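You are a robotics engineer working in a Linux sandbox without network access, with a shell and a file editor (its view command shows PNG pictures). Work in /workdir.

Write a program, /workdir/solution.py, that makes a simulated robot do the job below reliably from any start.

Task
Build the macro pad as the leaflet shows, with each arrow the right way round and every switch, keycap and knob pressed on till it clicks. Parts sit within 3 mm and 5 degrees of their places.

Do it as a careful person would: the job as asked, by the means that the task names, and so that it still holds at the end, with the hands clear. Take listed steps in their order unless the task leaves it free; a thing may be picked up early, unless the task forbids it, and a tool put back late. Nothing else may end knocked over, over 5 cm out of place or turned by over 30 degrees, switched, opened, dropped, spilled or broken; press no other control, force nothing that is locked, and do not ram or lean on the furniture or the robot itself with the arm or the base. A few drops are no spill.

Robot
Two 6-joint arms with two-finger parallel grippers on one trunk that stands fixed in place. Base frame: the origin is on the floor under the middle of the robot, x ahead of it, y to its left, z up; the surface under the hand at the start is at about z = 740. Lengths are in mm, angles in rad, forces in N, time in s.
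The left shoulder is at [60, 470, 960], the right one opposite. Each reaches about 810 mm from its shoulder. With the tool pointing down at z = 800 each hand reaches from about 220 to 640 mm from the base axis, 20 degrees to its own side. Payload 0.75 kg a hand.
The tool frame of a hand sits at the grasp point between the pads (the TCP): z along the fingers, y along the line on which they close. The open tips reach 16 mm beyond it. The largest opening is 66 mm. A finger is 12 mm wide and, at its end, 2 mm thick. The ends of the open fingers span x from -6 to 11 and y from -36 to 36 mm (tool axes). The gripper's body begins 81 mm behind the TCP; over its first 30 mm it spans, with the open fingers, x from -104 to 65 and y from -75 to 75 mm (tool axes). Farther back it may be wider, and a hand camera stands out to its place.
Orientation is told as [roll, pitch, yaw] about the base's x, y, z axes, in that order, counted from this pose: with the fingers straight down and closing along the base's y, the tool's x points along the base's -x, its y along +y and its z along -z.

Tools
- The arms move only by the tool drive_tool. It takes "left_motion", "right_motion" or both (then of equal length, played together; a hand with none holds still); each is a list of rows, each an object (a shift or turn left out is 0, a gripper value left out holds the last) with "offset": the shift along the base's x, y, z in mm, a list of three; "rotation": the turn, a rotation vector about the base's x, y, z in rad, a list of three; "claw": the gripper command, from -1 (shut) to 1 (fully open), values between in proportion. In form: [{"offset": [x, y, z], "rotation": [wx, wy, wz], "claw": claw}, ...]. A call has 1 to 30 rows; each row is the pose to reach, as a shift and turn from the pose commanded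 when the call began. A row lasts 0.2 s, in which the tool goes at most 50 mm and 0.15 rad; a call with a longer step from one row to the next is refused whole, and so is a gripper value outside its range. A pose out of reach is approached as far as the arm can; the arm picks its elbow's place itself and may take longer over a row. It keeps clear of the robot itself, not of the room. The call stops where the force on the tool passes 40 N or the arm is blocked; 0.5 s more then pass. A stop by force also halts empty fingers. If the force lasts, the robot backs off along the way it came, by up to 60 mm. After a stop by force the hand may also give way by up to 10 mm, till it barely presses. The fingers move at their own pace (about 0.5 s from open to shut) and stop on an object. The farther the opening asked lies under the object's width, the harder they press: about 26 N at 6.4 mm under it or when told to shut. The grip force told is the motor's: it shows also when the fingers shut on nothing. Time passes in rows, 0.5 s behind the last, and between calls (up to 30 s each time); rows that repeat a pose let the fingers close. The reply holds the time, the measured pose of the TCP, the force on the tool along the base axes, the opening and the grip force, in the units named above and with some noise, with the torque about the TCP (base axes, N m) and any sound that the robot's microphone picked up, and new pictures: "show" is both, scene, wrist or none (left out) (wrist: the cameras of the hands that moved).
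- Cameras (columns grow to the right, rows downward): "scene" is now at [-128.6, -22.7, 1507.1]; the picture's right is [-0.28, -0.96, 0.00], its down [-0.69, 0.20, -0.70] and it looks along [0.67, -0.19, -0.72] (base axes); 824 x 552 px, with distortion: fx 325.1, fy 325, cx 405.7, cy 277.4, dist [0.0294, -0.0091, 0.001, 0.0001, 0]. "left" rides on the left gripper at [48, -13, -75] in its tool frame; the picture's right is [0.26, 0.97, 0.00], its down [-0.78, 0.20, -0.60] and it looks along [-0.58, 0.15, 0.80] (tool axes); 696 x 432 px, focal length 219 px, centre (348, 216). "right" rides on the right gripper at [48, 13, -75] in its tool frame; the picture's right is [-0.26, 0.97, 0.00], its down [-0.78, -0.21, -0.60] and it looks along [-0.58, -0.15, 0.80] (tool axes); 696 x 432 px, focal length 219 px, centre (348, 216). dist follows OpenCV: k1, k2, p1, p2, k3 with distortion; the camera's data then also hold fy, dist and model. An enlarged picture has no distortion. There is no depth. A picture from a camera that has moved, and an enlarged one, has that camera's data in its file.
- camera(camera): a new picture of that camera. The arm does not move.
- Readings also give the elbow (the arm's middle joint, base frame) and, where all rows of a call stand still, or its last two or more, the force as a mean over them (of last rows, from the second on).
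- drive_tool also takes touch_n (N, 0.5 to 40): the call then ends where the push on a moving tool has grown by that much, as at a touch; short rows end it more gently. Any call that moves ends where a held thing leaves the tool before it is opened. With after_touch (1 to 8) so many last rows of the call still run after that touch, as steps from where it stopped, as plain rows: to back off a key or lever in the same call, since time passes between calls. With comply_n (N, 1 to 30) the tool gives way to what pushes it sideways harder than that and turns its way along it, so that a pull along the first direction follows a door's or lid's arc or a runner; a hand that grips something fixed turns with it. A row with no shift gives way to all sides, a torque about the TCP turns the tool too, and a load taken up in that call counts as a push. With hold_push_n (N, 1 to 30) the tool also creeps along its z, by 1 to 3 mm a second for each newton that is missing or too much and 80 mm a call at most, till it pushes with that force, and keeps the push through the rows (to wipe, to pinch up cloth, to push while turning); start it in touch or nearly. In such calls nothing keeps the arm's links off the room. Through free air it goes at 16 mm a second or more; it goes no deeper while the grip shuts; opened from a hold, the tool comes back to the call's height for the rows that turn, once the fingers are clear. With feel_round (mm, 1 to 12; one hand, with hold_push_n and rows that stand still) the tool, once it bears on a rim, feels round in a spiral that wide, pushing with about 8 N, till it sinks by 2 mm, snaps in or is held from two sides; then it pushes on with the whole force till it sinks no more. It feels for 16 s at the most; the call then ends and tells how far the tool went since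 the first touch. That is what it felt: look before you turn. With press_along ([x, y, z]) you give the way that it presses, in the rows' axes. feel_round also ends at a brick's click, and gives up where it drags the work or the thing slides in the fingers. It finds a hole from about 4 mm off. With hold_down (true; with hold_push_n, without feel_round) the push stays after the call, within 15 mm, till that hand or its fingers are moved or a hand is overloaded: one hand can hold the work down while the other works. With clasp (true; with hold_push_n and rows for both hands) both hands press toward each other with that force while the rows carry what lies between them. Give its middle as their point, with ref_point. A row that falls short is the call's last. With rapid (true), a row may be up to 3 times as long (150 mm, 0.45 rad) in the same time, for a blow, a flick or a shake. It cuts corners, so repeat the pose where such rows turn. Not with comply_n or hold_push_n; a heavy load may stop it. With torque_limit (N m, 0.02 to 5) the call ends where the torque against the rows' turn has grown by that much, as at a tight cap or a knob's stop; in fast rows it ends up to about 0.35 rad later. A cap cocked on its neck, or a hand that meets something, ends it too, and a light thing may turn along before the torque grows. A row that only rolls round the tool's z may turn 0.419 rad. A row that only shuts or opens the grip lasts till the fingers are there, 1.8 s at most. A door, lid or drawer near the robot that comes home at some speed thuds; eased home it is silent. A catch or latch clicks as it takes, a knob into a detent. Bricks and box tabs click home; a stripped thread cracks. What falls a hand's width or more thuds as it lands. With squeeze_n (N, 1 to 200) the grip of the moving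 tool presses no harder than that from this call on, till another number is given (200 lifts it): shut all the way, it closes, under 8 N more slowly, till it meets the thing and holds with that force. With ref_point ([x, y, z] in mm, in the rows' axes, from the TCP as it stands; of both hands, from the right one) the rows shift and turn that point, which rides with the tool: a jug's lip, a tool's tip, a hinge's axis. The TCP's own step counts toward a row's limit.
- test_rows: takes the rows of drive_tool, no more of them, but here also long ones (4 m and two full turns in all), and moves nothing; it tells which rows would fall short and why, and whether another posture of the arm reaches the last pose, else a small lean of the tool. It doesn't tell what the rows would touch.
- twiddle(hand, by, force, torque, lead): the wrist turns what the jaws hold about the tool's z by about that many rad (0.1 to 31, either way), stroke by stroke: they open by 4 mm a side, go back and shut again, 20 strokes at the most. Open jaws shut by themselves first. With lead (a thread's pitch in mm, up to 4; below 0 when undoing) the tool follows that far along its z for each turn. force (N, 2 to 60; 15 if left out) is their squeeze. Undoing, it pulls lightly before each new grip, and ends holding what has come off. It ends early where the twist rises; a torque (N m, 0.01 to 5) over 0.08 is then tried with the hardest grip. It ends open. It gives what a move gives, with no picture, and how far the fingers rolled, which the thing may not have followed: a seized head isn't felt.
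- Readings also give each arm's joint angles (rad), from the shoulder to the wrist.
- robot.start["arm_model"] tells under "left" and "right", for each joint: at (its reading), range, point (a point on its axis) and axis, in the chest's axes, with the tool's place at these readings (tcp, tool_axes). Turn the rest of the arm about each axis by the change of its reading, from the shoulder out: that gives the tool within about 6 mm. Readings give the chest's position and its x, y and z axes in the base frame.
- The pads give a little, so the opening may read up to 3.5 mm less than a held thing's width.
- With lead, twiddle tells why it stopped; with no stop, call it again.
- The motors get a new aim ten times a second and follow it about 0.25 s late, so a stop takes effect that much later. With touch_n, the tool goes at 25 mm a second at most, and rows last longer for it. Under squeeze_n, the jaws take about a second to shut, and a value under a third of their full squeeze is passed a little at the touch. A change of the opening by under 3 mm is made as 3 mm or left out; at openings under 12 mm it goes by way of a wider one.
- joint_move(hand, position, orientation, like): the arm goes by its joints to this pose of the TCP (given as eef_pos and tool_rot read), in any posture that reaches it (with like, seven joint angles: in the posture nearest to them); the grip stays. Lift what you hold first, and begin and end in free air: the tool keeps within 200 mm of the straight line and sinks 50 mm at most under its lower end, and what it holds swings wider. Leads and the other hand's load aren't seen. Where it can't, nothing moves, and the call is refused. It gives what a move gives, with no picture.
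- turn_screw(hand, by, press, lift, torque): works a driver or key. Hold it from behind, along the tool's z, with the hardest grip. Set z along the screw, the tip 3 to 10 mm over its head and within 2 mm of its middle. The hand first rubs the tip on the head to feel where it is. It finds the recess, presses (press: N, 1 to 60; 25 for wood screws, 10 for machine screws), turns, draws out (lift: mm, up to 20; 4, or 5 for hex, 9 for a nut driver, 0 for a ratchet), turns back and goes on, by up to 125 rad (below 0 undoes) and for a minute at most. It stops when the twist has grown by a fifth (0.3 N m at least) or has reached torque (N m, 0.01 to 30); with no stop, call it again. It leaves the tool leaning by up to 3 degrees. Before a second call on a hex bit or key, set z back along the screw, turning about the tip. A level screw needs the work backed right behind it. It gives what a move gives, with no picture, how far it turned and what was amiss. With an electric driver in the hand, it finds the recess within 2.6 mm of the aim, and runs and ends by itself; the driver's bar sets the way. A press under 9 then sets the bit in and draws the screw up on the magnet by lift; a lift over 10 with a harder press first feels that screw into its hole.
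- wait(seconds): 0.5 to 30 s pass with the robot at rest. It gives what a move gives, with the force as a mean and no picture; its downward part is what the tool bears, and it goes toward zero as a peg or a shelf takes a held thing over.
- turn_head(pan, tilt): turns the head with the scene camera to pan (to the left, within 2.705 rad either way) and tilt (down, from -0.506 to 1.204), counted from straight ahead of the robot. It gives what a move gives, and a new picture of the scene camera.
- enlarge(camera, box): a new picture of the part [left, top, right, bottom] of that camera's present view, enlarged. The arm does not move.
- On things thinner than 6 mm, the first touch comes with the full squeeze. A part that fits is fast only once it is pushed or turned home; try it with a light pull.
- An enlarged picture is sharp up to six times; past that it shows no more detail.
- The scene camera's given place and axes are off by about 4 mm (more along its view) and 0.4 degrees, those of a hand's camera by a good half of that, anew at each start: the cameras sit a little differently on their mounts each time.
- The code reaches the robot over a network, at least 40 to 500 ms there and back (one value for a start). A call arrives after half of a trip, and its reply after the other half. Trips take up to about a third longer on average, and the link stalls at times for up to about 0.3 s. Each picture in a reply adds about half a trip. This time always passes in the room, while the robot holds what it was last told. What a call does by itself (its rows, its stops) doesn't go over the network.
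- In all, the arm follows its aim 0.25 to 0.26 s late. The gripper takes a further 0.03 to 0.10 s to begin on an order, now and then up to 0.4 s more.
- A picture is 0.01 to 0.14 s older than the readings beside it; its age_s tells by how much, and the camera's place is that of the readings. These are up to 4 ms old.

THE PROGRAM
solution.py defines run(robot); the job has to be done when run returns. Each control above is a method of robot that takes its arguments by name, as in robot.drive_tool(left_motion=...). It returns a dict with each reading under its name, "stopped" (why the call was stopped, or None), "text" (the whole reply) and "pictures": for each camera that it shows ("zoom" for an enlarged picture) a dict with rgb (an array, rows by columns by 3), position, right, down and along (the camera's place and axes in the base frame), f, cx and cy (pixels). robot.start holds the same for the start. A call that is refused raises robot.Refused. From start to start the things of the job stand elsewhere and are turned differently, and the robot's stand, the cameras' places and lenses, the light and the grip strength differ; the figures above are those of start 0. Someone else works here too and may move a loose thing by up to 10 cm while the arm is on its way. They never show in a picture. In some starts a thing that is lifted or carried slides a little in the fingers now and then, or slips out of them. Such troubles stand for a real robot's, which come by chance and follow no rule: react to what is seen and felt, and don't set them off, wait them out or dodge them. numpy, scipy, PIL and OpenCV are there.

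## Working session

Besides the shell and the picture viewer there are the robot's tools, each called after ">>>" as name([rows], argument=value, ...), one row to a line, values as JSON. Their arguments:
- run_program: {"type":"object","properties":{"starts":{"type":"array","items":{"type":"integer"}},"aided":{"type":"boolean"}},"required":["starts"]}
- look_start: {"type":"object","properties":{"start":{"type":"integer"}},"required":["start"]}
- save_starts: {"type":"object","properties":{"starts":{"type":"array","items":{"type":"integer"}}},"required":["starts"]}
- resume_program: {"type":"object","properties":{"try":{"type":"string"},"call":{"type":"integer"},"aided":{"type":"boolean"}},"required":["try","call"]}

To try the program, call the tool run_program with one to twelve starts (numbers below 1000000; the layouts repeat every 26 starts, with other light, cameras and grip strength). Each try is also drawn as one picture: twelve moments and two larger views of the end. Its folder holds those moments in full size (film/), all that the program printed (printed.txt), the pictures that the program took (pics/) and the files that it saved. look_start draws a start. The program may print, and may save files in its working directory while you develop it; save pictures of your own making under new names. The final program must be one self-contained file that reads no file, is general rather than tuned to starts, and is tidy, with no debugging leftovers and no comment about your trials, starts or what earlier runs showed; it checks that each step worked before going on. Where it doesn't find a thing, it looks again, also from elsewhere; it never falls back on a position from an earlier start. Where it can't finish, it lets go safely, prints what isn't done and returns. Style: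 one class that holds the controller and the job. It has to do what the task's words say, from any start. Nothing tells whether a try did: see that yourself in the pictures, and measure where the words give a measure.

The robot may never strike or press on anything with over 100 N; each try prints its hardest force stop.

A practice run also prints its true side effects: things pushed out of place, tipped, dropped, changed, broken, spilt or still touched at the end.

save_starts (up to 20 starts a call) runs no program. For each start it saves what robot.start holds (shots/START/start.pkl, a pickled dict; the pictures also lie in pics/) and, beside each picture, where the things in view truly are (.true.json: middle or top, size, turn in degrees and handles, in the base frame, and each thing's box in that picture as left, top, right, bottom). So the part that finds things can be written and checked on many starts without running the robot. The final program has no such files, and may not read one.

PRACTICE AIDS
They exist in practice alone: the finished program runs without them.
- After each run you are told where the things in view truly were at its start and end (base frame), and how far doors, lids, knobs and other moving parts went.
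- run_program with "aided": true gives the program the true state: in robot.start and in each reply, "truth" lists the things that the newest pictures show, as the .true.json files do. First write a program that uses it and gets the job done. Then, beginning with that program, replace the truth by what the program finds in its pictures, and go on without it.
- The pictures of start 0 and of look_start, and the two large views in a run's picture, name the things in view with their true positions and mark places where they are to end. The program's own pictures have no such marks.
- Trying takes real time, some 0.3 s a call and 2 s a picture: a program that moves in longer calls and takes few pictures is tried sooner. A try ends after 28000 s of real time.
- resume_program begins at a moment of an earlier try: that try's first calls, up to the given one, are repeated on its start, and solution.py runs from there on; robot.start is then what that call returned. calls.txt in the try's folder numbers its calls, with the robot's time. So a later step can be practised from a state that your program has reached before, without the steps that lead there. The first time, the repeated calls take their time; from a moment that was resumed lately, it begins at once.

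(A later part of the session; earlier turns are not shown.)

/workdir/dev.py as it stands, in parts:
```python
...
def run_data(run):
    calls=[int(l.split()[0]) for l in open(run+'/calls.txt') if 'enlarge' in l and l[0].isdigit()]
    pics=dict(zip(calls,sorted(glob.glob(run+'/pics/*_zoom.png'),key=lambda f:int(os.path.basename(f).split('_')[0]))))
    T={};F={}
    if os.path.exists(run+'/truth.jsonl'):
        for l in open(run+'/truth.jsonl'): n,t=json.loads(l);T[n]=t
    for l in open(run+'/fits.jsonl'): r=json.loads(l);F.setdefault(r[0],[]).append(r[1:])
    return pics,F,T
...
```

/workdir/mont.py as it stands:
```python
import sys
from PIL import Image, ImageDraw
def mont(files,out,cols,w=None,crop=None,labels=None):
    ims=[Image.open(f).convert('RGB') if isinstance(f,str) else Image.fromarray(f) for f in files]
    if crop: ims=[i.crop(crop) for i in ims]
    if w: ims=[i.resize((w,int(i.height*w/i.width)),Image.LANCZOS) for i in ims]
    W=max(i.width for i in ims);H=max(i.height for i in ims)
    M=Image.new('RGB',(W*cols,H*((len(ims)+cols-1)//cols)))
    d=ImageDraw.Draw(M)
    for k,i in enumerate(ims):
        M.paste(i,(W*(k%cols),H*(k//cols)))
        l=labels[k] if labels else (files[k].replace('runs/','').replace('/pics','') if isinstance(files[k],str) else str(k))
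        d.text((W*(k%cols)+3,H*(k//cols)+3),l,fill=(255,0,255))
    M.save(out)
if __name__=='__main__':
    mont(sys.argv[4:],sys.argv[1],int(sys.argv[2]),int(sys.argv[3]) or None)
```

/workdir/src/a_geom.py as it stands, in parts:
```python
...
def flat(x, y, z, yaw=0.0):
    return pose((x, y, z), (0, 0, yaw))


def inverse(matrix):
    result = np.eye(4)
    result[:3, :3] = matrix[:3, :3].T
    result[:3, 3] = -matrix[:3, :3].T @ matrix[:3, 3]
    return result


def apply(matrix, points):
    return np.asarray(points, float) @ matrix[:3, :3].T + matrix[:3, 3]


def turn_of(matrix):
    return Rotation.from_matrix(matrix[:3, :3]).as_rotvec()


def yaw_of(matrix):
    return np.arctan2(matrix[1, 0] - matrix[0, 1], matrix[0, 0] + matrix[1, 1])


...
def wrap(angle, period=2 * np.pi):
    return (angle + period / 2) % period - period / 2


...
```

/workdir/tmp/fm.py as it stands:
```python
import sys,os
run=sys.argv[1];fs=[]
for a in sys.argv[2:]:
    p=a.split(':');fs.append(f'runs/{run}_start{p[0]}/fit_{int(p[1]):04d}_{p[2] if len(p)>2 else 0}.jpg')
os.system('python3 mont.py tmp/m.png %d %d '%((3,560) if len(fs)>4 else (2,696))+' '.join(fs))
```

View /workdir/tmp/m.png

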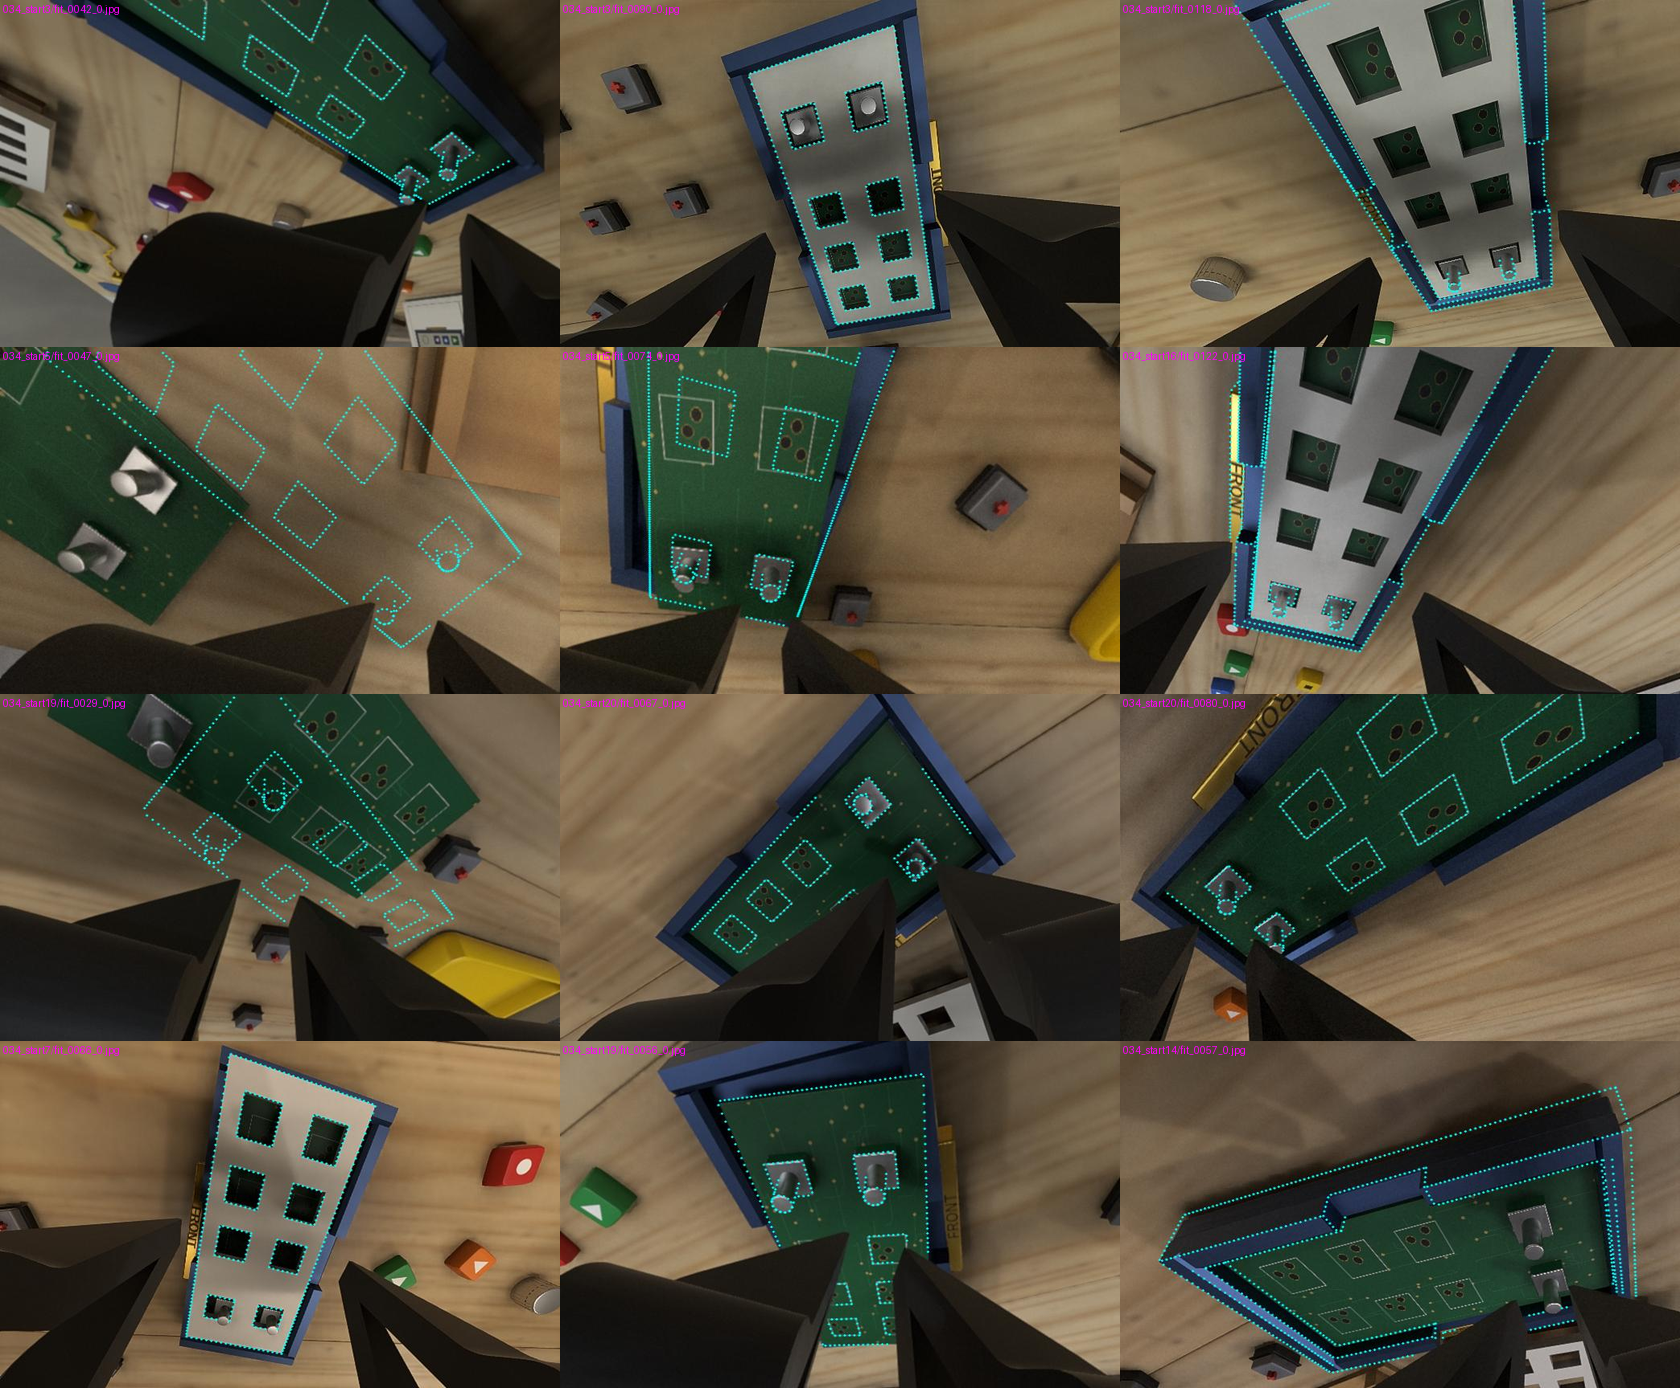

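```bash
cd /workdir && p(){ echo "== $1"; awk -v a=$2 -v b=$3 '{n=($1=="rel"||$1=="drv"||$1=="fit")?$2:n; if(n>=a&&n<=b) print}' runs/034_start$1/log.txt | cut -c1-130; }; p 5 59 74; p 19 43 57; p 7 30 67; p 4 33 36; python3 - <<'E'
from dev import *
for s,ns in ((5,(60,66,67,68,74)),(19,(48,49,50,56)),(7,(34,35,36,42,58,59,60,66))):
    _,_,T=run_data(f'runs/034_start{s}')
    for n in T:
        if ns[0]<=n<=ns[-1]: print(s,n,[(t['name'][:12],t['centre'],t['yaw'],t['tilt']) for t in T[n] if t['name'][:5] in('macro','keypa','switc')])
E
```

```text
== 5
      drv 60 [-2.   0.8 -1.2  0.1  0.3 -0.2] F [-0.2 -0.3  0.8] o 17.8
     fit 61 112 0.71 579 [-1.8 -0.   2.4 -1.1 -1.6  0.1] sd [3.3 2.6 4.9 2.3 2.4 1.2]
      drv 62 [ 0.8 -1.   0.2 -0.2 -0.  -0. ] F [-0.3  2.1  1.7] o 17.8
      drv 63 [ 1.3 -0.8  0.2 -0.1 -0.1 -0.1] F [-1.1  1.4  0.8] o 4.5
      rel 65 [ 0.  61.8 41.9  0.1  0.   0.1] F [ 0.3 -0.9  0.6] o 4.5
     fit 66 112 0.64 632 [ 0.2 -0.4  1.  -0.1  0.8  0.3] sd [1.  0.8 1.3 0.9 1.7 0.9]
     fit 66 112 0.64 634 [ 0.2 -0.4  1.  -0.2  0.8  0.3] sd [ 3.8  4.5  8.6  3.8 11.1  5.7]
    load [-0.5 -0.3 -0.9  0.3  0.7 -0.3] 
     fit 67 86 0.71 400 [ 0.1 -3.   0.8 -0.2 -0.1 -0.1] sd [2.5 2.7 0.8 0.3 0.3 1.2]
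      rel 68 [ 1.  -2.7 27.2 -6.7 -3.   0. ] F [-0.2 -0.9  0.9] o 4.5
      rel 69 [ 1.8 -1.9  9.9 -6.5 -3.  -0.2] F [ 0.4 -0.5  1.1] o 4.5
      rel 70 [-0.6  2.5  8.6 -6.3 -3.1  0. ] F [ 4.1 -4.9  0.4] o 4.5
      rel 71 [ 6.4  4.   6.8 -0.4 -0.7  0.4] F [-5.4  4.5  8. ] o 4.5
      drv 72 [ 1.5 -0.1  1.7 -0.   0.1 -0. ] F [ 1.3 -0.4 -0.6] o 14.3
      drv 73 [ 1.3  0.7 -0.7 -0.  -0.   0.1] F [ 1.1 -0.5 -1.9] o 14.3
     fit 74 112 0.22 643 [-0.   1.   1.9  0.7  0.3  2.4] sd [2.8 2.9 2.1 2.3 1.7 1.6]
[74 148s] MISHAP the board is not where it was
[74 148s] RECOVER
== 19
      drv 43 [ 0.8 -1.7  0.4 -0.3 -0.   0.1] F [-2.1  3.1  2. ] o 4.4
      rel 45 [ -0.5 -63.1  42.1   0.   -0.    0.2] F [-0.5 -0.4  1.4] o 4.4
     fit 46 112 0.5 164 [ 0.5 -0.4  0.8 -1.   0.2  0.3] sd [0.9 1.  1.4 1.3 1.4 0.9]
     fit 46 112 0.55 161 [ 1.2 -0.1  1.5 -2.3 -0.8  0.9] sd [3.6 4.3 9.  8.2 8.5 5.5]
    load [-0.8  0.1 -0.6  0.7 -0.5 -0.5] 
     fit 47 86 0.63 463 [-1.4 -0.7  1.2 -0.3  0.   0.1] sd [2.5 2.5 1.1 0.4 0.4 1.2]
      rel 48 [ 4.   3.1 26.8  6.5 -3.2 -0.2] F [ 0.1 -0.5  1.1] o 4.4
      rel 49 [ 2.7  2.4 10.   6.5 -2.8 -0.2] F [ 0.5 -0.3  1.4] o 4.4
      rel 50 [ 3.1  1.7 11.   6.4 -3.  -0. ] F [ 1.3 -0.6  0.1] o 4.4
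      rel 51 [ 0.5  1.5 11.6  6.7 -3.  -0.1] F [-0.4 -1.3  1.7] o 4.4
      rel 52 [-1.4  0.  10.4  6.2 -2.9 -0.6] F [-5.1  0.3  1.6] o 4.4
      rel 53 [-12.6  -5.7   9.2   0.8   1.1   1.1] F [-0.4  3.9  5.5] o 4.4
      drv 54 [ 3.5 -4.6  8.  -0.7 -0.5  0.2] F [-0.6  1.4 -0.3] o 14.4
      drv 55 [ 2.9 -1.9  1.  -0.2  0.   0. ] F [-1.  -0.2 -0.8] o 14.4
     fit 56 112 0.59 424 [-5.6 -3.5  0.4  1.   1.1 -7.5] sd [2.9 3.1 2.3 2.3 1.7 1.6]
     fit 57 86 0.51 573 [ 3.3  0.5  0.8  0.  -0.  -1. ] sd [2.3 2.3 1.1 0.3 0.3 1.2]
[57 104s] laid board [-5.1  0.2  8.9  0.2 -0.3 -5.4] False
== 7
      drv 30 [-0.3  0.7  0.   0.3  0.2  0.1] F [-1.8  0.6  1.3] o 16.9
      drv 31 [ 0.6  0.1 -0.1  0.2 -0.1  0.2] F [-0.9 -0.3  2.6] o 4.5
      rel 32 [  0.6 -62.9  40.1  -0.1  -0.   -0. ] F [ 0.2 -0.8  0.9] o 4.5
     fit 33 112 0.73 112 [ 0.9  0.  -0.2 -0.2  0.2 -0.3] sd [1.  0.8 1.3 1.  1.6 0.9]
     fit 33 112 0.74 109 [ 0.9 -0.   0.3 -0.6 -0.  -0.3] sd [ 3.8  4.5  8.7  4.5 10.8  5.7]
    load [-0.9 -0.3  0.1  0.1  0.2  0.3] 
     fit 34 86 0.75 600 [-1.  -0.1  1.1 -0.2  0.1 -0. ] sd [2.3 2.3 1.2 0.4 0.3 1.2]
      rel 35 [ 3.8  1.  26.8  6.4 -3.1 -0.1] F [-0.2  1.3  1. ] o 4.5
      rel 36 [ 3.   0.9  9.5  6.3 -3.2 -0.2] F [-0.2  0.3  0.5] o 4.5
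      rel 37 [ 1.8  2.3 10.1  6.6 -3.1  0.1] F [-0.7  1.3  0.7] o 4.5
      rel 38 [-2.4 -1.4  9.6  6.  -2.9 -0.4] F [-4.6 -0.7  0.9] o 4.5
      rel 39 [-4.6 -2.4  0.8  0.4  0.3  0.4] F [-1.4  3.6  1.2] o 4.5
      drv 40 [ 1.  -2.5  1.7 -0.2 -0.4  0. ] F [-3.   2.2  0.8] o 14.6
      drv 41 [ 1.4 -2.7  2.5 -0.4 -0.2  0.2] F [ 2.6 -1.8 -1.6] o 14.6
     fit 42 112 0.59 193 [-0.6 -0.9 -1.7 -0.2  0.1 -0.4] sd [2.8 2.9 2.2 2.3 1.7 1.6]
     fit 43 86 0.59 414 [ 4.3  0.6 -0.3  0.  -0.1 -0.1] sd [2.3 2.3 0.9 0.4 0.3 1.2]
[43 86s] laid board [-0.2 -0.  -0.5  0.6  0.1  0.1] True
      drv 44 [-0.9 -0.1  3.2 -0.2 -0.4  0.3] F [ 1.6 -0.9  0.8] o 14.6
   adopt plate 1 [(0.83, 331.0, 59.0), (0.38, 831.0, -296.0)]
   adopt case 1 [(0.59, 476.0, 108.0)]
   adopt switch 6 [(0.68, 480.0, 237.0), (0.66, 464.0, 190.0), (0.66, 581.0, 240.0), (0.62, 489.0, 275.0), (0.62, 384.0, 211.0), (
   adopt red 1 [(0.8, 524.0, -12.0), (0.35, 399.0, -222.0)]
   adopt orange 1 [(0.75, 474.0, -13.0)]
   adopt yellow 1 [(0.77, 418.0, -25.0), (0.29, 351.0, -213.0)]
   adopt green 1 [(0.75, 462.0, 29.0), (0.28, 303.0, -213.0)]
   adopt blue 1 [(0.77, 516.0, -97.0), (0.34, 448.0, -237.0)]
   adopt purple 1 [(0.74, 369.0, -108.0)]
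   adopt gold 1 [(0.7, 568.0, 296.0), (0.33, 782.0, -285.0)]
   adopt silver 1 [(0.53, 455.0, -65.0), (np.float32(0.24), 574.0, 238.0)]
[51 93s] survey missing []
[51 93s] take plate left 0 0.15 cost 1.0 at [331.  59. 754.] -87 tilt 0 stop None
      drv 52 [-0.5 -0.8 -0.8  0.1  0.   0.2] F [-0.1 -0.5  0.4] o 65.7
     fit 53 36 0.85 539 [ 2.2  1.4 -2.  -0.3  0.1  0.1] sd [3.1 2.3 4.5 2.4 2.4 1.2]
      drv 54 [ 0.1  0.8 -0.8  0.1 -0.1  0. ] F [ 0.2 -0.6  2.2] o 65.7
      drv 55 [ 0.   0.9 -1.1  0.1 -0.1  0. ] F [0.4 0.  4.6] o 55.2
      rel 57 [ -0.3 -62.3  40.7   0.   -0.   -0.1] F [ 0.  -0.1  1. ] o 55.2
     fit 58 36 0.76 591 [-1.   0.2 -0.4  0.2 -0.1 -0.1] sd [1.  0.4 0.5 0.9 1.7 0.9]
     fit 58 36 0.76 590 [-1.   0.2 -0.4  0.2 -0.1 -0.1] sd [ 3.   0.8  3.   3.2 11.3  5.7]
    load [-1.   0.   0.2  0.2  0.1  0.1] 
     fit 59 198 0.61 544 [ 4.4  0.4 -0.6 -0.1 -0.3 -0. ] sd [2.4 2.3 0.9 0.3 0.3 1.2]
      rel 60 [ 3.8  1.6 26.6  6.7 -2.9 -0.1] F [-1.2  0.  -0.6] o 55.2
      rel 61 [ 2.4  2.3  9.5  6.6 -2.9 -0.2] F [-1.9  0.4  3.1] o 55.2
      rel 62 [-2.1 -3.2  9.1  6.  -2.9 -0.2] F [-6.7  2.2  2.2] o 55.2
      rel 63 [-3.6 -4.3  5.9 -0.   0.   0. ] F [-6.9  6.7  9.1] o 55.2
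      drv 64 [-0.4 -0.5  0.6  0.   0.2  0.1] F [ 0.2  0.2 -2.5] o 64.1
      drv 65 [0.5 0.2 1.  0.  0.2 0. ] F [ 0.5 -2.  -1.4] o 64.1
     fit 66 36 0.82 565 [ 2.6 -1.3  0.8 -0.1  0.2  0.1] sd [2.7 2.8 2.1 2.3 1.7 1.6]
     fit 67 198 0.7 455 [ 1.7 -0.4 -0.  -0.  -0.   0.1] sd [2.3 2.3 0.8 0.3 0.3 1.2]
[67 132s] laid plate [-4.8 -3.6  6.6  0.1 -0.2  0. ] False
== 4
      rel 33 [  0.3 -61.   42.3  -0.1   0.   -0.1] F [ 0.3 -0.9  1.3] o 4.4
     fit 34 112 0.67 510 [ 2.  -2.5 -0.3 -2.  -1.3 -2.9] sd [0.8 1.  0.9 1.5 1.1 0.9]
     fit 34 112 0.67 509 [ 2.  -2.5 -0.4 -2.1 -1.5 -2.9] sd [ 3.8  4.3  4.3 10.   6.5  5.2]
    load [ 2.7 -0.5  1.7 -1.2  2.4  2.7] 
     fit 35 86 0.78 667 [ 0.3  2.1 -0.3  0.2  0.1 -0.1] sd [2.5 2.4 1.1 0.3 0.3 1.2]
      rel 36 [-3.  48.5 19.4 -2.5  0.5  0.4] F [ 2.2 -3.   0.1] o 4.4
[36 90s] MISHAP the arm has fallen short
[36 90s] RECOVER
5 60 [('macro pad ca', [478.0, 154.0, 750.0], -14.0, 0), ('keypad circu', [320.0, 226.0, 749.0], -115.0, 0), ('switch plate', [304.0, -51.0, 756.0], -85.0, 0)]
5 61 [('macro pad ca', [478.0, 154.0, 750.0], -14.0, 0), ('keypad circu', [320.0, 226.0, 749.0], -115.0, 0), ('switch plate', [304.0, -51.0, 756.0], -85.0, 0)]
5 62 [('macro pad ca', [478.0, 154.0, 750.0], -14.0, 0), ('keypad circu', [320.0, 226.0, 749.0], -115.0, 0), ('switch plate', [304.0, -51.0, 756.0], -85.0, 0)]
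5 63 [('macro pad ca', [478.0, 154.0, 750.0], -14.0, 0), ('keypad circu', [321.0, 226.0, 750.0], -114.0, 0), ('switch plate', [304.0, -51.0, 756.0], -85.0, 0)]
5 64 [('macro pad ca', [478.0, 154.0, 750.0], -14.0, 0), ('keypad circu', [482.0, 218.0, 806.0], -20.0, 1), ('switch plate', [304.0, -51.0, 756.0], -85.0, 0)]
5 65 [('macro pad ca', [478.0, 154.0, 750.0], -14.0, 0), ('keypad circu', [494.0, 219.0, 805.0], -14.0, 1), ('switch plate', [304.0, -51.0, 756.0], -85.0, 0)]
5 66 [('macro pad ca', [478.0, 154.0, 750.0], -14.0, 0), ('keypad circu', [494.0, 219.0, 805.0], -14.0, 1), ('switch plate', [304.0, -51.0, 756.0], -85.0, 0)]
5 67 [('macro pad ca', [478.0, 154.0, 750.0], -14.0, 0), ('keypad circu', [494.0, 219.0, 805.0], -14.0, 1), ('switch plate', [304.0, -51.0, 756.0], -85.0, 0)]
5 68 [('macro pad ca', [478.0, 154.0, 750.0], -14.0, 0), ('keypad circu', [479.0, 155.0, 790.0], -14.0, 7), ('switch plate', [304.0, -51.0, 756.0], -85.0, 0)]
5 69 [('macro pad ca', [478.0, 154.0, 750.0], -14.0, 0), ('keypad circu', [480.0, 155.0, 773.0], -14.0, 7), ('switch plate', [304.0, -51.0, 756.0], -85.0, 0)]
5 70 [('macro pad ca', [478.0, 154.0, 750.0], -14.0, 0), ('keypad circu', [479.0, 159.0, 771.0], -13.0, 7), ('switch plate', [304.0, -51.0, 756.0], -85.0, 0)]
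5 71 [('macro pad ca', [478.0, 154.0, 750.0], -14.0, 0), ('keypad circu', [487.0, 152.0, 770.0], -4.0, 0), ('switch plate', [304.0, -51.0, 756.0], -85.0, 0)]
5 72 [('macro pad ca', [478.0, 154.0, 750.0], -14.0, 0), ('keypad circu', [487.0, 154.0, 770.0], -4.0, 0), ('switch plate', [304.0, -51.0, 756.0], -85.0, 0)]
5 73 [('macro pad ca', [478.0, 154.0, 750.0], -14.0, 0), ('keypad circu', [487.0, 154.0, 770.0], -4.0, 0), ('switch plate', [304.0, -51.0, 756.0], -85.0, 0)]
5 74 [('macro pad ca', [478.0, 154.0, 750.0], -14.0, 0), ('keypad circu', [487.0, 154.0, 770.0], -4.0, 0), ('switch plate', [304.0, -51.0, 756.0], -85.0, 0)]
19 48 [('macro pad ca', [479.0, -26.0, 750.0], 166.0, 0), ('keypad circu', [475.0, -27.0, 790.0], 167.0, 7), ('switch plate', [309.0, -83.0, 756.0], -93.0, 0)]
19 49 [('macro pad ca', [479.0, -26.0, 750.0], 166.0, 0), ('keypad circu', [477.0, -27.0, 773.0], 167.0, 7), ('switch plate', [309.0, -83.0, 756.0], -93.0, 0)]
19 50 [('macro pad ca', [479.0, -26.0, 750.0], 166.0, 0), ('keypad circu', [476.0, -26.0, 774.0], 167.0, 7), ('switch plate', [309.0, -83.0, 756.0], -93.0, 0)]
19 51 [('macro pad ca', [479.0, -26.0, 750.0], 166.0, 0), ('keypad circu', [479.0, -27.0, 774.0], 167.0, 7), ('switch plate', [309.0, -83.0, 756.0], -93.0, 0)]
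19 52 [('macro pad ca', [480.0, -26.0, 750.0], 166.0, 0), ('keypad circu', [481.0, -26.0, 773.0], 165.0, 7), ('switch plate', [309.0, -83.0, 756.0], -93.0, 0)]
19 53 [('macro pad ca', [482.0, -26.0, 750.0], 165.0, 0), ('keypad circu', [488.0, -29.0, 770.0], 160.0, 0), ('switch plate', [309.0, -83.0, 756.0], -93.0, 0)]
19 54 [('macro pad ca', [482.0, -26.0, 750.0], 165.0, 0), ('keypad circu', [487.0, -29.0, 770.0], 160.0, 0), ('switch plate', [309.0, -83.0, 756.0], -93.0, 0)]
19 55 [('macro pad ca', [482.0, -26.0, 750.0], 165.0, 0), ('keypad circu', [487.0, -29.0, 770.0], 160.0, 0), ('switch plate', [309.0, -83.0, 756.0], -93.0, 0)]
19 56 [('macro pad ca', [482.0, -26.0, 750.0], 165.0, 0), ('keypad circu', [487.0, -29.0, 770.0], 160.0, 0), ('switch plate', [309.0, -83.0, 756.0], -93.0, 0)]
7 34 [('macro pad ca', [470.0, 109.0, 750.0], 170.0, 0), ('keypad circu', [481.0, 169.0, 803.0], 169.0, 0), ('switch plate', [328.0, 60.0, 756.0], -87.0, 0)]
7 35 [('macro pad ca', [470.0, 109.0, 750.0], 170.0, 0), ('keypad circu', [465.0, 108.0, 790.0], 169.0, 7), ('switch plate', [328.0, 60.0, 756.0], -87.0, 0)]
7 36 [('macro pad ca', [470.0, 109.0, 750.0], 170.0, 0), ('keypad circu', [466.0, 107.0, 773.0], 169.0, 7), ('switch plate', [328.0, 60.0, 756.0], -87.0, 0)]
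7 37 [('macro pad ca', [470.0, 109.0, 750.0], 170.0, 0), ('keypad circu', [467.0, 106.0, 774.0], 169.0, 7), ('switch plate', [328.0, 60.0, 756.0], -87.0, 0)]
7 38 [('macro pad ca', [470.0, 110.0, 750.0], 169.0, 0), ('keypad circu', [471.0, 109.0, 773.0], 169.0, 7), ('switch plate', [328.0, 60.0, 756.0], -87.0, 0)]
7 39 [('macro pad ca', [474.0, 110.0, 750.0], 169.0, 0), ('keypad circu', [474.0, 108.0, 764.0], 170.0, 1), ('switch plate', [328.0, 60.0, 756.0], -87.0, 0)]
7 40 [('macro pad ca', [474.0, 110.0, 750.0], 169.0, 0), ('keypad circu', [473.0, 108.0, 761.0], 170.0, 0), ('switch plate', [328.0, 60.0, 756.0], -87.0, 0)]
7 41 [('macro pad ca', [474.0, 110.0, 750.0], 169.0, 0), ('keypad circu', [473.0, 108.0, 761.0], 170.0, 0), ('switch plate', [328.0, 60.0, 756.0], -87.0, 0)]
7 42 [('macro pad ca', [474.0, 110.0, 750.0], 169.0, 0), ('keypad circu', [473.0, 108.0, 761.0], 170.0, 0), ('switch plate', [328.0, 60.0, 756.0], -87.0, 0)]
7 43 [('macro pad ca', [474.0, 110.0, 750.0], 169.0, 0), ('keypad circu', [473.0, 108.0, 761.0], 170.0, 0), ('switch plate', [328.0, 60.0, 756.0], -87.0, 0)]
7 44 [('macro pad ca', [474.0, 110.0, 750.0], 169.0, 0), ('keypad circu', [473.0, 108.0, 761.0], 170.0, 0), ('switch plate', [328.0, 60.0, 756.0], -87.0, 0)]
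7 45 [('macro pad ca', [474.0, 110.0, 750.0], 169.0, 0), ('keypad circu', [473.0, 108.0, 761.0], 170.0, 0), ('switch plate', [328.0, 60.0, 756.0], -87.0, 0)]
7 46 [('macro pad ca', [474.0, 110.0, 750.0], 169.0, 0), ('keypad circu', [473.0, 108.0, 761.0], 170.0, 0), ('switch plate', [328.0, 60.0, 756.0], -87.0, 0)]
7 47 [('macro pad ca', [474.0, 110.0, 750.0], 169.0, 0), ('keypad circu', [473.0, 108.0, 761.0], 170.0, 0), ('switch plate', [328.0, 60.0, 756.0], -87.0, 0)]
7 48 [('macro pad ca', [474.0, 110.0, 750.0], 169.0, 0), ('keypad circu', [473.0, 108.0, 761.0], 170.0, 0), ('switch plate', [328.0, 60.0, 756.0], -87.0, 0)]
7 49 [('macro pad ca', [474.0, 110.0, 750.0], 169.0, 0), ('keypad circu', [473.0, 108.0, 761.0], 170.0, 0), ('switch plate', [328.0, 60.0, 756.0], -87.0, 0)]
7 50 [('macro pad ca', [474.0, 110.0, 750.0], 169.0, 0), ('keypad circu', [473.0, 108.0, 761.0], 170.0, 0), ('switch plate', [328.0, 60.0, 756.0], -87.0, 0)]
7 51 [('macro pad ca', [474.0, 110.0, 750.0], 169.0, 0), ('keypad circu', [473.0, 108.0, 761.0], 170.0, 0), ('switch plate', [328.0, 60.0, 756.0], -87.0, 0)]
7 52 [('macro pad ca', [474.0, 110.0, 750.0], 169.0, 0), ('keypad circu', [473.0, 108.0, 761.0], 170.0, 0), ('switch plate', [328.0, 60.0, 756.0], -87.0, 0)]
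7 53 [('macro pad ca', [474.0, 110.0, 750.0], 169.0, 0), ('keypad circu', [473.0, 108.0, 761.0], 170.0, 0), ('switch plate', [328.0, 60.0, 756.0], -87.0, 0)]
7 54 [('macro pad ca', [474.0, 110.0, 750.0], 169.0, 0), ('keypad circu', [473.0, 108.0, 761.0], 170.0, 0), ('switch plate', [328.0, 60.0, 756.0], -87.0, 0)]
7 55 [('macro pad ca', [474.0, 110.0, 750.0], 169.0, 0), ('keypad circu', [473.0, 108.0, 761.0], 170.0, 0), ('switch plate', [330.0, 60.0, 756.0], -87.0, 0)]
7 56 [('macro pad ca', [474.0, 110.0, 750.0], 169.0, 0), ('keypad circu', [473.0, 108.0, 761.0], 170.0, 0), ('switch plate', [469.0, 155.0, 797.0], -179.0, 2)]
7 57 [('macro pad ca', [474.0, 110.0, 750.0], 169.0, 0), ('keypad circu', [473.0, 108.0, 761.0], 170.0, 0), ('switch plate', [483.0, 168.0, 798.0], 169.0, 0)]
7 58 [('macro pad ca', [474.0, 110.0, 750.0], 169.0, 0), ('keypad circu', [473.0, 108.0, 761.0], 170.0, 0), ('switch plate', [483.0, 168.0, 798.0], 169.0, 0)]
7 59 [('macro pad ca', [474.0, 110.0, 750.0], 169.0, 0), ('keypad circu', [473.0, 108.0, 761.0], 170.0, 0), ('switch plate', [483.0, 168.0, 798.0], 169.0, 0)]
7 60 [('macro pad ca', [474.0, 110.0, 750.0], 169.0, 0), ('keypad circu', [473.0, 108.0, 761.0], 170.0, 0), ('switch plate', [473.0, 107.0, 784.0], 169.0, 7)]
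7 61 [('macro pad ca', [474.0, 110.0, 750.0], 169.0, 0), ('keypad circu', [473.0, 108.0, 761.0], 170.0, 0), ('switch plate', [474.0, 106.0, 767.0], 169.0, 7)]
7 62 [('macro pad ca', [474.0, 111.0, 750.0], 169.0, 0), ('keypad circu', [474.0, 108.0, 762.0], 169.0, 0), ('switch plate', [479.0, 110.0, 766.0], 169.0, 6)]
7 63 [('macro pad ca', [476.0, 111.0, 750.0], 169.0, 0), ('keypad circu', [476.0, 108.0, 761.0], 169.0, 0), ('switch plate', [481.0, 111.0, 763.0], 169.0, 0)]
7 64 [('macro pad ca', [476.0, 111.0, 750.0], 169.0, 0), ('keypad circu', [476.0, 108.0, 761.0], 169.0, 0), ('switch plate', [481.0, 111.0, 763.0], 169.0, 0)]
7 65 [('macro pad ca', [476.0, 111.0, 750.0], 169.0, 0), ('keypad circu', [476.0, 108.0, 761.0], 169.0, 0), ('switch plate', [481.0, 111.0, 763.0], 169.0, 0)]
7 66 [('macro pad ca', [476.0, 111.0, 750.0], 169.0, 0), ('keypad circu', [476.0, 108.0, 761.0], 169.0, 0), ('switch plate', [481.0, 111.0, 763.0], 169.0, 0)]
```

```bash
cd /workdir && python3 tmp/fm.py 034 7:59 7:94 5:128 14:84
```

```text
(no output)
```

View /workdir/tmp/m.png

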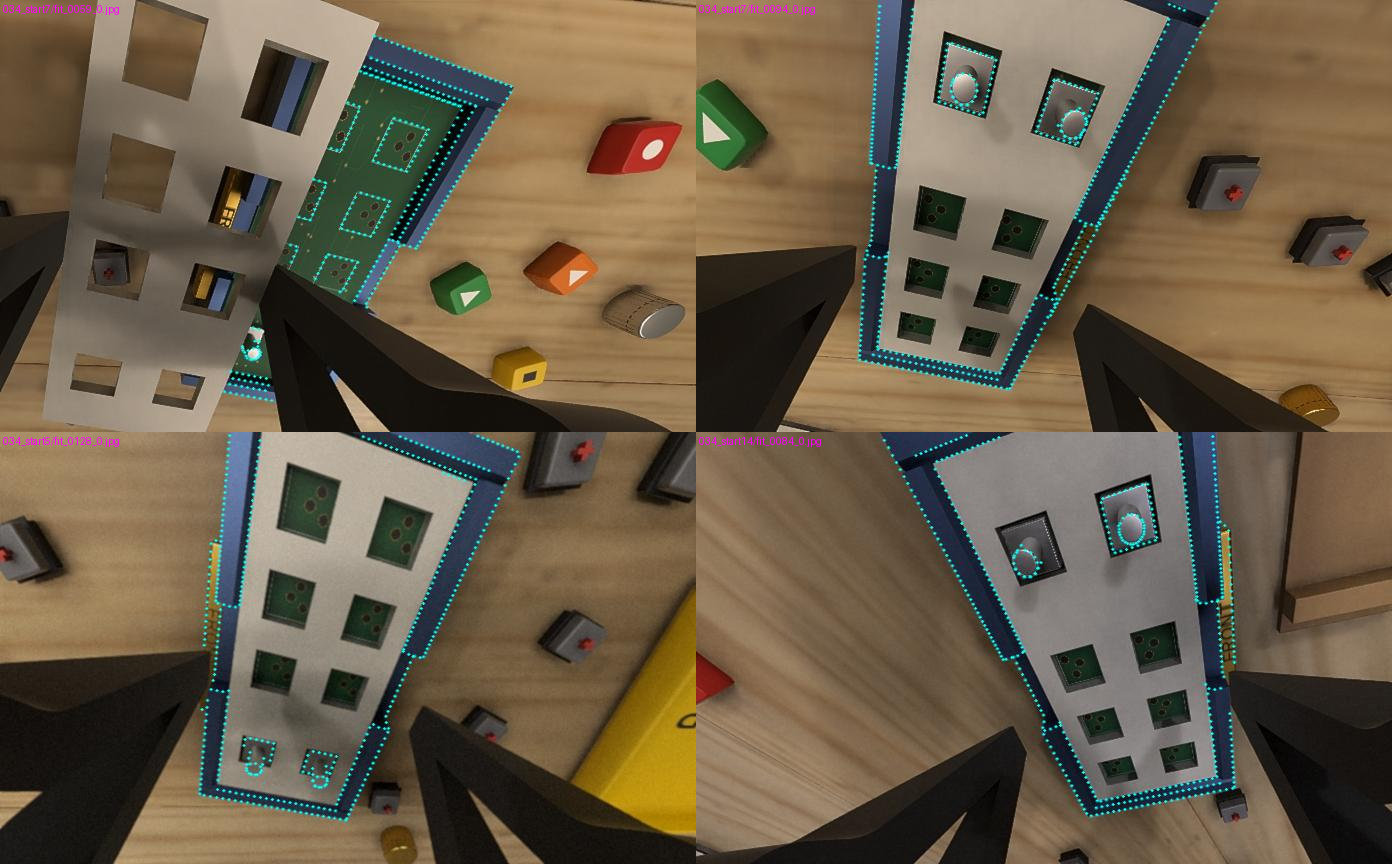

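```bash
cd /workdir && cat > tmp/relp.py <<'E'
import sys;sys.path.insert(0,'/workdir')
from dev import *
for run in sys.argv[1:]:
    pics,F,T=run_data(run);last=None;rows=[]
    for n,fs in F.items():
        if len(fs)==2 and fs[0][0] in(36,112): last=np.array(fs[0][2]);ln=n;k=fs[0][0]
        elif last is not None and fs[0][0]==(198 if k==36 else 86) and n-ln<2 and n in T:
            g={k['name']:k for k in T[n]};nm='switch plate' if k==36 else 'keypad circuit board'
            if nm not in g or 'macro pad case' not in g: continue
            B=flat(*g['macro pad case']['centre'][:2],740,np.radians(g['macro pad case']['yaw']))@flat(0,2.25,0)
            t=apply(inverse(B),g[nm]['centre']);M=inverse(np.array(fs[0][2]))@last;e=apply(M,(0,0,2.5 if k==36 else 9.3))
            if t[2]>20: rows.append(f"{n}{nm[0]}:{(e-t).round(1)} {np.degrees(yaw_of(M))-wrap(g[nm]['yaw']-g['macro pad case']['yaw'],360):.1f}")
    print(run[-7:],' '.join(rows[:7]))
E
python3 tmp/relp.py runs/034_start*; python3 - <<'E'
from dev import *
pics,F,T=run_data('runs/034_start7')
for n in (53,58,59,66,67):
    for f in F[n][:1]:
        W=np.array(f[3])@np.array(f[2]);print(n,f[0],W[:3,3],np.degrees(yaw_of(W)).round(1),np.degrees(turn_of(W@flat(0,0,0,-yaw_of(W)))),'cam',np.array(f[3])[:3,3])
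E
grep -n 'errors\|fingers' runs/034_start7/log.txt
```

```text
start14 48k:[-0.3 -1.  -1.1] 0.2 74s:[ 0.3 -1.1 -0.2] 0.1
start16 88k:[-1.6 -0.5 -0.3] -0.6 112s:[ 0.5  0.  -0.9] 0.3 140s:[ 0.2 -0.6  0.3] 0.3
start19 47k:[-1.1  1.  -2.2] -0.6 72k:[-0.2  0.1 -0.2] 0.2 108s:[ 0.2 -0.1 -0.5] 0.1
start20 60k:[-0.2 -0.6 -0.9] 1.0 97k:[-0.4  0.3 -1.2] 0.8 121s:[-0.5 -0.2 -1.3] -0.4
_start3 34k:[ 0.  -1.1 -1.5] -1.0 59k:[ 0.7  1.4 -1.6] 0.4 83s:[-1.2 -0.4 -0.8] -0.1 108s:[-2.9 -0.6  0.6] -0.4
_start4 35k:[-0.4  0.2 -1.3] 0.1 60k:[-1.1 -0.6 -0.8] -0.9 126s:[-1.7  0.1 -0.8] 0.3
_start5 67k:[-0.2 -0.5 -1.6] 0.6 97k:[-0.6 -1.  -1.8] 0.4 120s:[-0.1  0.3  0.2] -0.5
_start7 34k:[-0.1  0.5 -2.5] 0.6 59s:[-0.6  0.3 -0.6] -0.1 86s:[ 0.5  0.9 -1.2] 0.3
53 36 [333.066  60.518 751.725] -86.7 [-0.422 -0.322  0.   ] cam [316.384  89.752 877.423]
58 36 [489.476 168.499 794.159] 169.4 [ 0.091 -0.07  -0.   ] cam [523.836 175.482 890.081]
59 198 [480.385 108.506 739.251] 169.5 [-0.12  -0.326  0.   ] cam [523.835 175.483 889.98 ]
66 36 [487.048 111.114 760.057] 169.6 [-0.219 -0.094  0.   ] cam [522.01  118.798 884.487]
67 198 [481.394 108.544 739.44 ] 169.6 [-0.148 -0.278 -0.   ] cam [521.673 118.951 884.697]
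17:   fingers True [ 2.02 -1.16 -3.61]
25:   fingers True [ 1.33 -0.    2.48]
31:   errors [-0.6  0.5 -0.   0.2 -0.2 -0.6  0.3  0.3] 0.8
32:   errors [-0.4  0.1  0.1  1.9 -2.  -1.6  0.1 -0. ] 0.0
```

```bash
cd /workdir && for s in 031_start2 031_start3 031_start7 032_start{0,1,2,4,5,6,7,10}; do echo "$s $(grep -B9 'laid board' runs/$s/log.txt | grep drv | awk '{printf "%s:%s  ", $2, $0}' | sed 's/[0-9]*: *drv//g' | tr -s ' ' | cut -c1-330)"; done; cat tmp/cal2.py
```

```text
031_start2  89 [-0.1 0.5 1. -0.2 -0.2 -0.1] F [ 0.4 -0.5 1.1] o 4.6 90 [-0.5 0.5 0.9 -0. -0. -0.2] F [-1. 0.6 4.8] o 4.6 91 [-0.1 0.6 -1.1 0. -0. 0. ] F [ 2.4 -2.4 -2.6] o 14.5 92 [ 0.1 0.5 -0.2 -0.1 -0.1 -0.3] F [ 0.4 -1.2 -2.7] o 14.5 
031_start3  52 [ 1.3 -0.1 1.2 0.1 -0.1 -0.1] F [-0.1 0.6 1.4] o 4.4 53 [ 0.4 0.5 1.2 -0.1 -0.1 0. ] F [ 0.3 -0.3 0.5] o 4.4 54 [ 1.1 -1.1 2.9 -0.3 -0.4 -0.1] F [ 1.3 -1.9 1.6] o 4.4 55 [ 0.1 -0.1 0.2 -0.1 -0.1 -0. ] F [ 1.1 -1.6 -1.9] o 14.5 56 [ 0.8 -1.5 1.4 -0.1 0. -0. ] F [ 1.3 -2.2 -1.6] o 14.5 
031_start7 
032_start0  39 [-0.7 0.3 0.3 -0. 0.1 -0.1] F [-1. 0.1 1.1] o 4.6 41 [-0.2 -0.4 -1.2 -0.2 0.2 0.1] F [0.6 0.4 1.4] o 4.6 42 [ 0.8 -0.9 0.8 0. 0.1 -0.1] F [1.7 1.6 1.8] o 4.6 43 [-0.1 0.2 0.5 -0.1 -0. -0.1] F [-2.8 -3. 0.3] o 14.6 44 [ 0.8 -0.1 -1.6 -0.3 0.1 -0.1] F [-0.3 0.1 -1.8] o 14.6 
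032_start1  36 [ 0.7 -0.8 0.3 -0.1 -0.1 -0.1] F [-1. 0. 0.3] o 4.5 37 [-1. -0.5 -0.6 -0.2 0.1 -0.1] F [-0.3 -0.8 1.1] o 4.5 38 [ 0.5 -0.2 0.1 0.1 -0.1 0.1] F [ 0.7 -0.1 0.6] o 4.5 39 [-0.3 0.2 1.3 0.1 -0.2 -0. ] F [-0.9 -0.1 1.2] o 4.5 40 [ 0.2 0.2 0.2 -0. 0. -0. ] F [ 2.6 -3.4 -1.6] o 14.5 41 [ 1.5 -1. 1. -0.1 -0.3 0.1] F [ 1.4 -2. -1.5] 
032_start2  34 [-0.7 0.4 0.5 -0.2 0. 0.1] F [-0.9 0.8 0. ] o 4.6 36 [ 0.5 1.6 -1.2 -0.1 -0.1 0.3] F [ 0.4 -0.6 1.4] o 4.6 37 [ 0.5 0.5 0.1 0. 0.1 -0. ] F [0.7 0.2 0.4] o 4.6 38 [ 0.8 -0.1 1.4 -0.1 0.1 0. ] F [ 0.3 -0.1 1.9] o 4.6 39 [ 0.6 -0.5 0.3 0.1 -0. 0. ] F [-3.5 3.1 0.9] o 14.5 40 [ 1.5 -1.1 1.2 0.1 0. -0.3] F [ 0.2 -0.4 -1.4] o 14.5
032_start4  35 [ 0.1 0.3 -0.5 0.2 0.1 -0.1] F [0.8 0. 0.2] o 4.4 37 [ 0.3 0.3 -0.6 -0. 0.1 0.1] F [ 0.2 -1.3 0.9] o 4.4 38 [ 0.5 -0.1 1.6 -0.2 -0.1 -0. ] F [ 0. -0.2 1. ] o 4.4 39 [ 0.6 0.2 0.5 -0.1 -0.1 0.2] F [ 4.7 -4.6 -2.1] o 14.5 40 [ 0.5 0.5 -1.2 0.2 0.3 0.2] F [-0.2 0.5 -1.5] o 14.5 
032_start5  53 [-0.5 0.2 -0.3 -0.1 0.1 -0.1] F [ 0.5 -0.5 0.7] o 4.5 55 [-1.4 -1. -0.4 -0.2 -0.1 -0. ] F [ 0.8 -0.6 1.1] o 4.5 56 [-0.5 0.5 -1. 0.1 0.3 -0.1] F [ 0.1 -0.4 0.3] o 4.5 57 [ 0.9 0.1 0.7 0. -0.1 -0.3] F [ 0. -1. 1.7] o 4.5 58 [ 0.1 0. -0.4 0. 0.1 0.1] F [-3.8 1.2 1.2] o 14.7 59 [ 0.3 -0.1 -0.1 -0. 0.1 0. ] F [-0.3 0. -2.8] o 14
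032_start6  34 [ 0.1 0.7 0.2 -0.2 -0. -0. ] F [-0.1 -0.8 1.3] o 4.8 36 [ 0.5 0.9 -0.4 -0.1 0. -0. ] F [ 1. -1.3 0.2] o 4.8 37 [ 0.1 0.2 1.2 -0.1 -0.1 -0.1] F [ 0.4 -0.7 0.7] o 4.8 38 [ 0.5 0.4 0.7 -0.2 -0.2 -0.1] F [ 0.5 -1. 1.9] o 4.8 39 [ 0.1 0.4 -0.4 0.1 0. 0.2] F [ 2.4 -3.6 -2.1] o 14.7 40 [ 0.2 0.7 -1. 0. -0. 0. ] F [ 1.5 -0.8 -2.1] o
032_start7  53 [-0.3 0.2 -0. -0.1 -0.1 0. ] F [-0.2 -0.5 1. ] o 4.5 55 [-1.5 -0. 0.4 0.2 0. -0. ] F [ 0.7 -0.3 1.1] o 4.5 56 [-0.2 0.1 0.8 0.1 -0. -0.3] F [ 1. -0.4 1.6] o 4.5 57 [ 0.5 1.5 1.9 0.2 0. -0.3] F [-2.3 1.9 4. ] o 4.8 58 [-0.9 0.6 -0.1 0. 0.4 -0. ] F [-0.3 -0.4 -2.5] o 13.9 59 [ 1. -0.5 1.8 -0.2 -0.1 0.1] F [ 0.1 -0.6 -2.8] o 13
032_start10  60 [ 0.9 0.4 -0.6 -0.1 0. 0.4] F [-1.4 4. 1.3] o 4.6 61 [ 0.3 0.8 -0.1 0.1 0. 0.1] F [-2.5 4. 0.8] o 4.6 62 [-0.1 -0.6 -0. -0. -0.1 -0.2] F [-2.3 3.7 0.1] o 4.6 63 [ 1.1 -1.6 7.1 -0.5 -0.5 0.2] F [-8.3 11.6 9.6] o 4.6 64 [-0.2 -0.9 3.9 -0.2 -0.3 -0.1] F [-1.5 2.2 2.4] o 4.6 65 [ 0.6 -0.6 0.8 -0.1 -0.3 0. ] F [ 1.1 -1.8 -1.2] o 
import sys;sys.path.insert(0,'/workdir')
from dev import *
import re
kind=sys.argv[1]
def cap(D,colour):
    top,mark=D['top'],CAP_MARKS[colour]
    body=np.r_[rounded(D['wb'],D['rb'],0),rounded(D['wb2'],D['rb'],D['h1']),rounded(D['wt'],D['rt'],top-D['dt']),rounded(D['wtt'],1.5,top)]
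    z=top+D['mz']
    if mark=='dot': loop=(circle(D['dot'],z),'white')
    elif mark=='square': loop=(rectangle(D['sq'],D['sq'],z),'dark')
    else:
        k=colour[0];loop=(apply(flat(0,0,z,mark),[[D['tip'+k],0,0],[-D['base'+k],D['half'+k],0],[-D['base'+k],-D['half'+k],0]]),'white')
    return make_shape([body],[(body,colour)],[loop])
def switch(D,_):
    foot=np.r_[rounded(D['fw'],.5,D['f0']),rounded(D['fw'],.5,5)];flange=block(D['flw'],D['flw'],D['fl0'],D['fl1'])
    housing=np.r_[rounded(D['hw'],D['hr'],D['fl1']),rounded(D['hw2'],D['hr'],D['h1']),rounded(D['hw3'],.7,D['h2']),rounded(11.5,.05,D['h3'])]
    stem=[block(D['sw'],D['st'],D['h3'],D['sz']),block(D['st'],D['sw'],D['h3'],D['sz'])]
    return make_shape([foot,flange,housing]+stem,[(foot,'dark'),(flange,'dark'),(housing,'any')]+[(b,'stem') for b in stem])
if kind=='cap':
    make=cap;D=dict(top=11.2,wb=18,wb2=18,rb=2.4,h1=2,wt=15.8,rt=2.4,dt=.9,wtt=14,mz=0,dot=3.3,sq=6.4,**{a+k:v for k in 'ogbp' for a,v in(('tip',4),('base',4),('half',4.4))});N=(67,68,96);tn='keycap';h=5.6
else:
    make=switch;D=dict(fw=14,f0=0,flw=15.6,fl0=5,fl1=6,hw=13.5,hw2=13.5,hr=1,h1=10.5,hw3=12.9,h2=11.2,h3=11.5,sw=4,st=1.2,sz=15.4);N=(120,);tn='key switch';h=7.7
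data=[];seen={}
for run in sorted(glob.glob('runs/032_*')):
    pics,F,T=run_data(run);names={};cur=None;H={h.name:h for h in pickle.load(open(sorted(glob.glob(run+'/ck_*'))[0],'rb'))['hands']}
    for l in open(run+'/log.txt'):
        m=re.search(r'take (\w+) (\w+)',l)
        if m: cur=m.groups()
        m=re.search(r' fit (\d+)',l)
        if m: names[int(m.group(1))]=cur
    for n,fs in F.items():
        if fs[0][0] not in N or n not in names: continue
        name,side=names[n] or (None,None)
        if kind=='cap' and name not in CAP_MARKS: continue
        fr=np.array(fs[0][2]);depth=None
        held=len(fs)==2 and n+1 in F and F[n+1][-1][0]>200 and n+1 in T
        if held:
            pad=np.array(F[n+1][-1][2]);c=[k for k in T[n+1] if k['name']=='switch plate']
            P=flat(*c[0]['centre'][:2],740,np.radians(c[0]['yaw']));e=apply(fr,(0,0,h))
            ts=[apply(pad@inverse(P),k['centre']) for k in T[n+1] if tn in k['name']];t=min(ts,key=lambda t:norm(t-e))
            if norm(t-e)>6: continue
            fr=moved(fr,e*(norm(t)/norm(e)-1))
        elif len(fs)==2 and fs[0][2]!=fs[1][2] and norm(fr[:3,3])<115: continue
        else: fr=np.array(fs[-1][2])
        key=(run,name,held);seen[key]=seen.get(key,0)+1
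        if seen[key]>((4 if held else 1) if kind=='cap' else (4 if held else 2)): continue
        v=load(pics[n]);v.frame=np.eye(4);v.screens=placed(finger_solids(17 if kind=='cap' else 12.2,.8),inverse(H[side].mount)) if held else [];data.append([v,name,fr,held])
print(len(data),sum(d[3] for d in data))
def refit(D):
    for d in data:
        v,name,fr,held=d[:4];r=fr[:3,3]/norm(fr[:3,3]);C=np.diag([1,1,1,.02**2,.02**2,.02**2.]);C[:3,:3]+=np.outer(r,r)*(-.9999 if held else 3)
        f=fit([v],make(D,name),fr,C,(6,3));d[2]=f.frame;d[4:]=[f.score]
def resid(D,P):
    out=[];S={}
    for d,p in zip(data,P):
        v,name,fr=d[:3];sh=S.get(name) or S.setdefault(name,make(D,name))
        loc=sh.corners[p.ends[:,0]]*(1-p.share[:,None])+sh.corners[p.ends[:,1]]*p.share[:,None]
        out.append(np.sum((project(v,apply(fr,loc))-p.pixels)*p.normal,1))
    return out
D0=dict(D);keys=list(D)
for it in range(7):
    refit(D);P=[find_edges(d[0],make(D,d[1]),d[2],6,4.) for d in data]
    J=[resid({**D,k:D[k]+.05},P) for k in keys];A=np.eye(len(keys))*6;b=6*np.array([D0[k]-D[k] for k in keys])
    for i,(d,p) in enumerate(zip(data,P)):
        miss,w=match(d[0],p,d[2],3. if it<3 else 2.);Jd=np.array([j[i] for j in J]).T/.05;Jp=pixel_slopes(d[0],p,d[2]);w=w/10
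        r=d[2][:3,3]/norm(d[2][:3,3]);K=np.diag([.1,.1,.1,2500,2500,2500.]);K[:3,:3]+=np.outer(r,r)*(1e4 if d[3] else 0)
        H=np.linalg.inv((Jp.T*w)@Jp+K);X=(Jd.T*w)@Jp
        A+=(Jd.T*w)@Jd-X@H@X.T;b+=(Jd.T*w)@miss-X@H@((Jp.T*w)@miss)
    st=np.linalg.solve(A,b);D={k:D[k]+s for k,s in zip(keys,st)}
    if it in(0,6): print(round(np.mean([d[4] for d in data if d[3]]),3),round(np.mean([d[4] for d in data if not d[3]]),3),{k:round(float(x),2) for k,x in D.items()})
```

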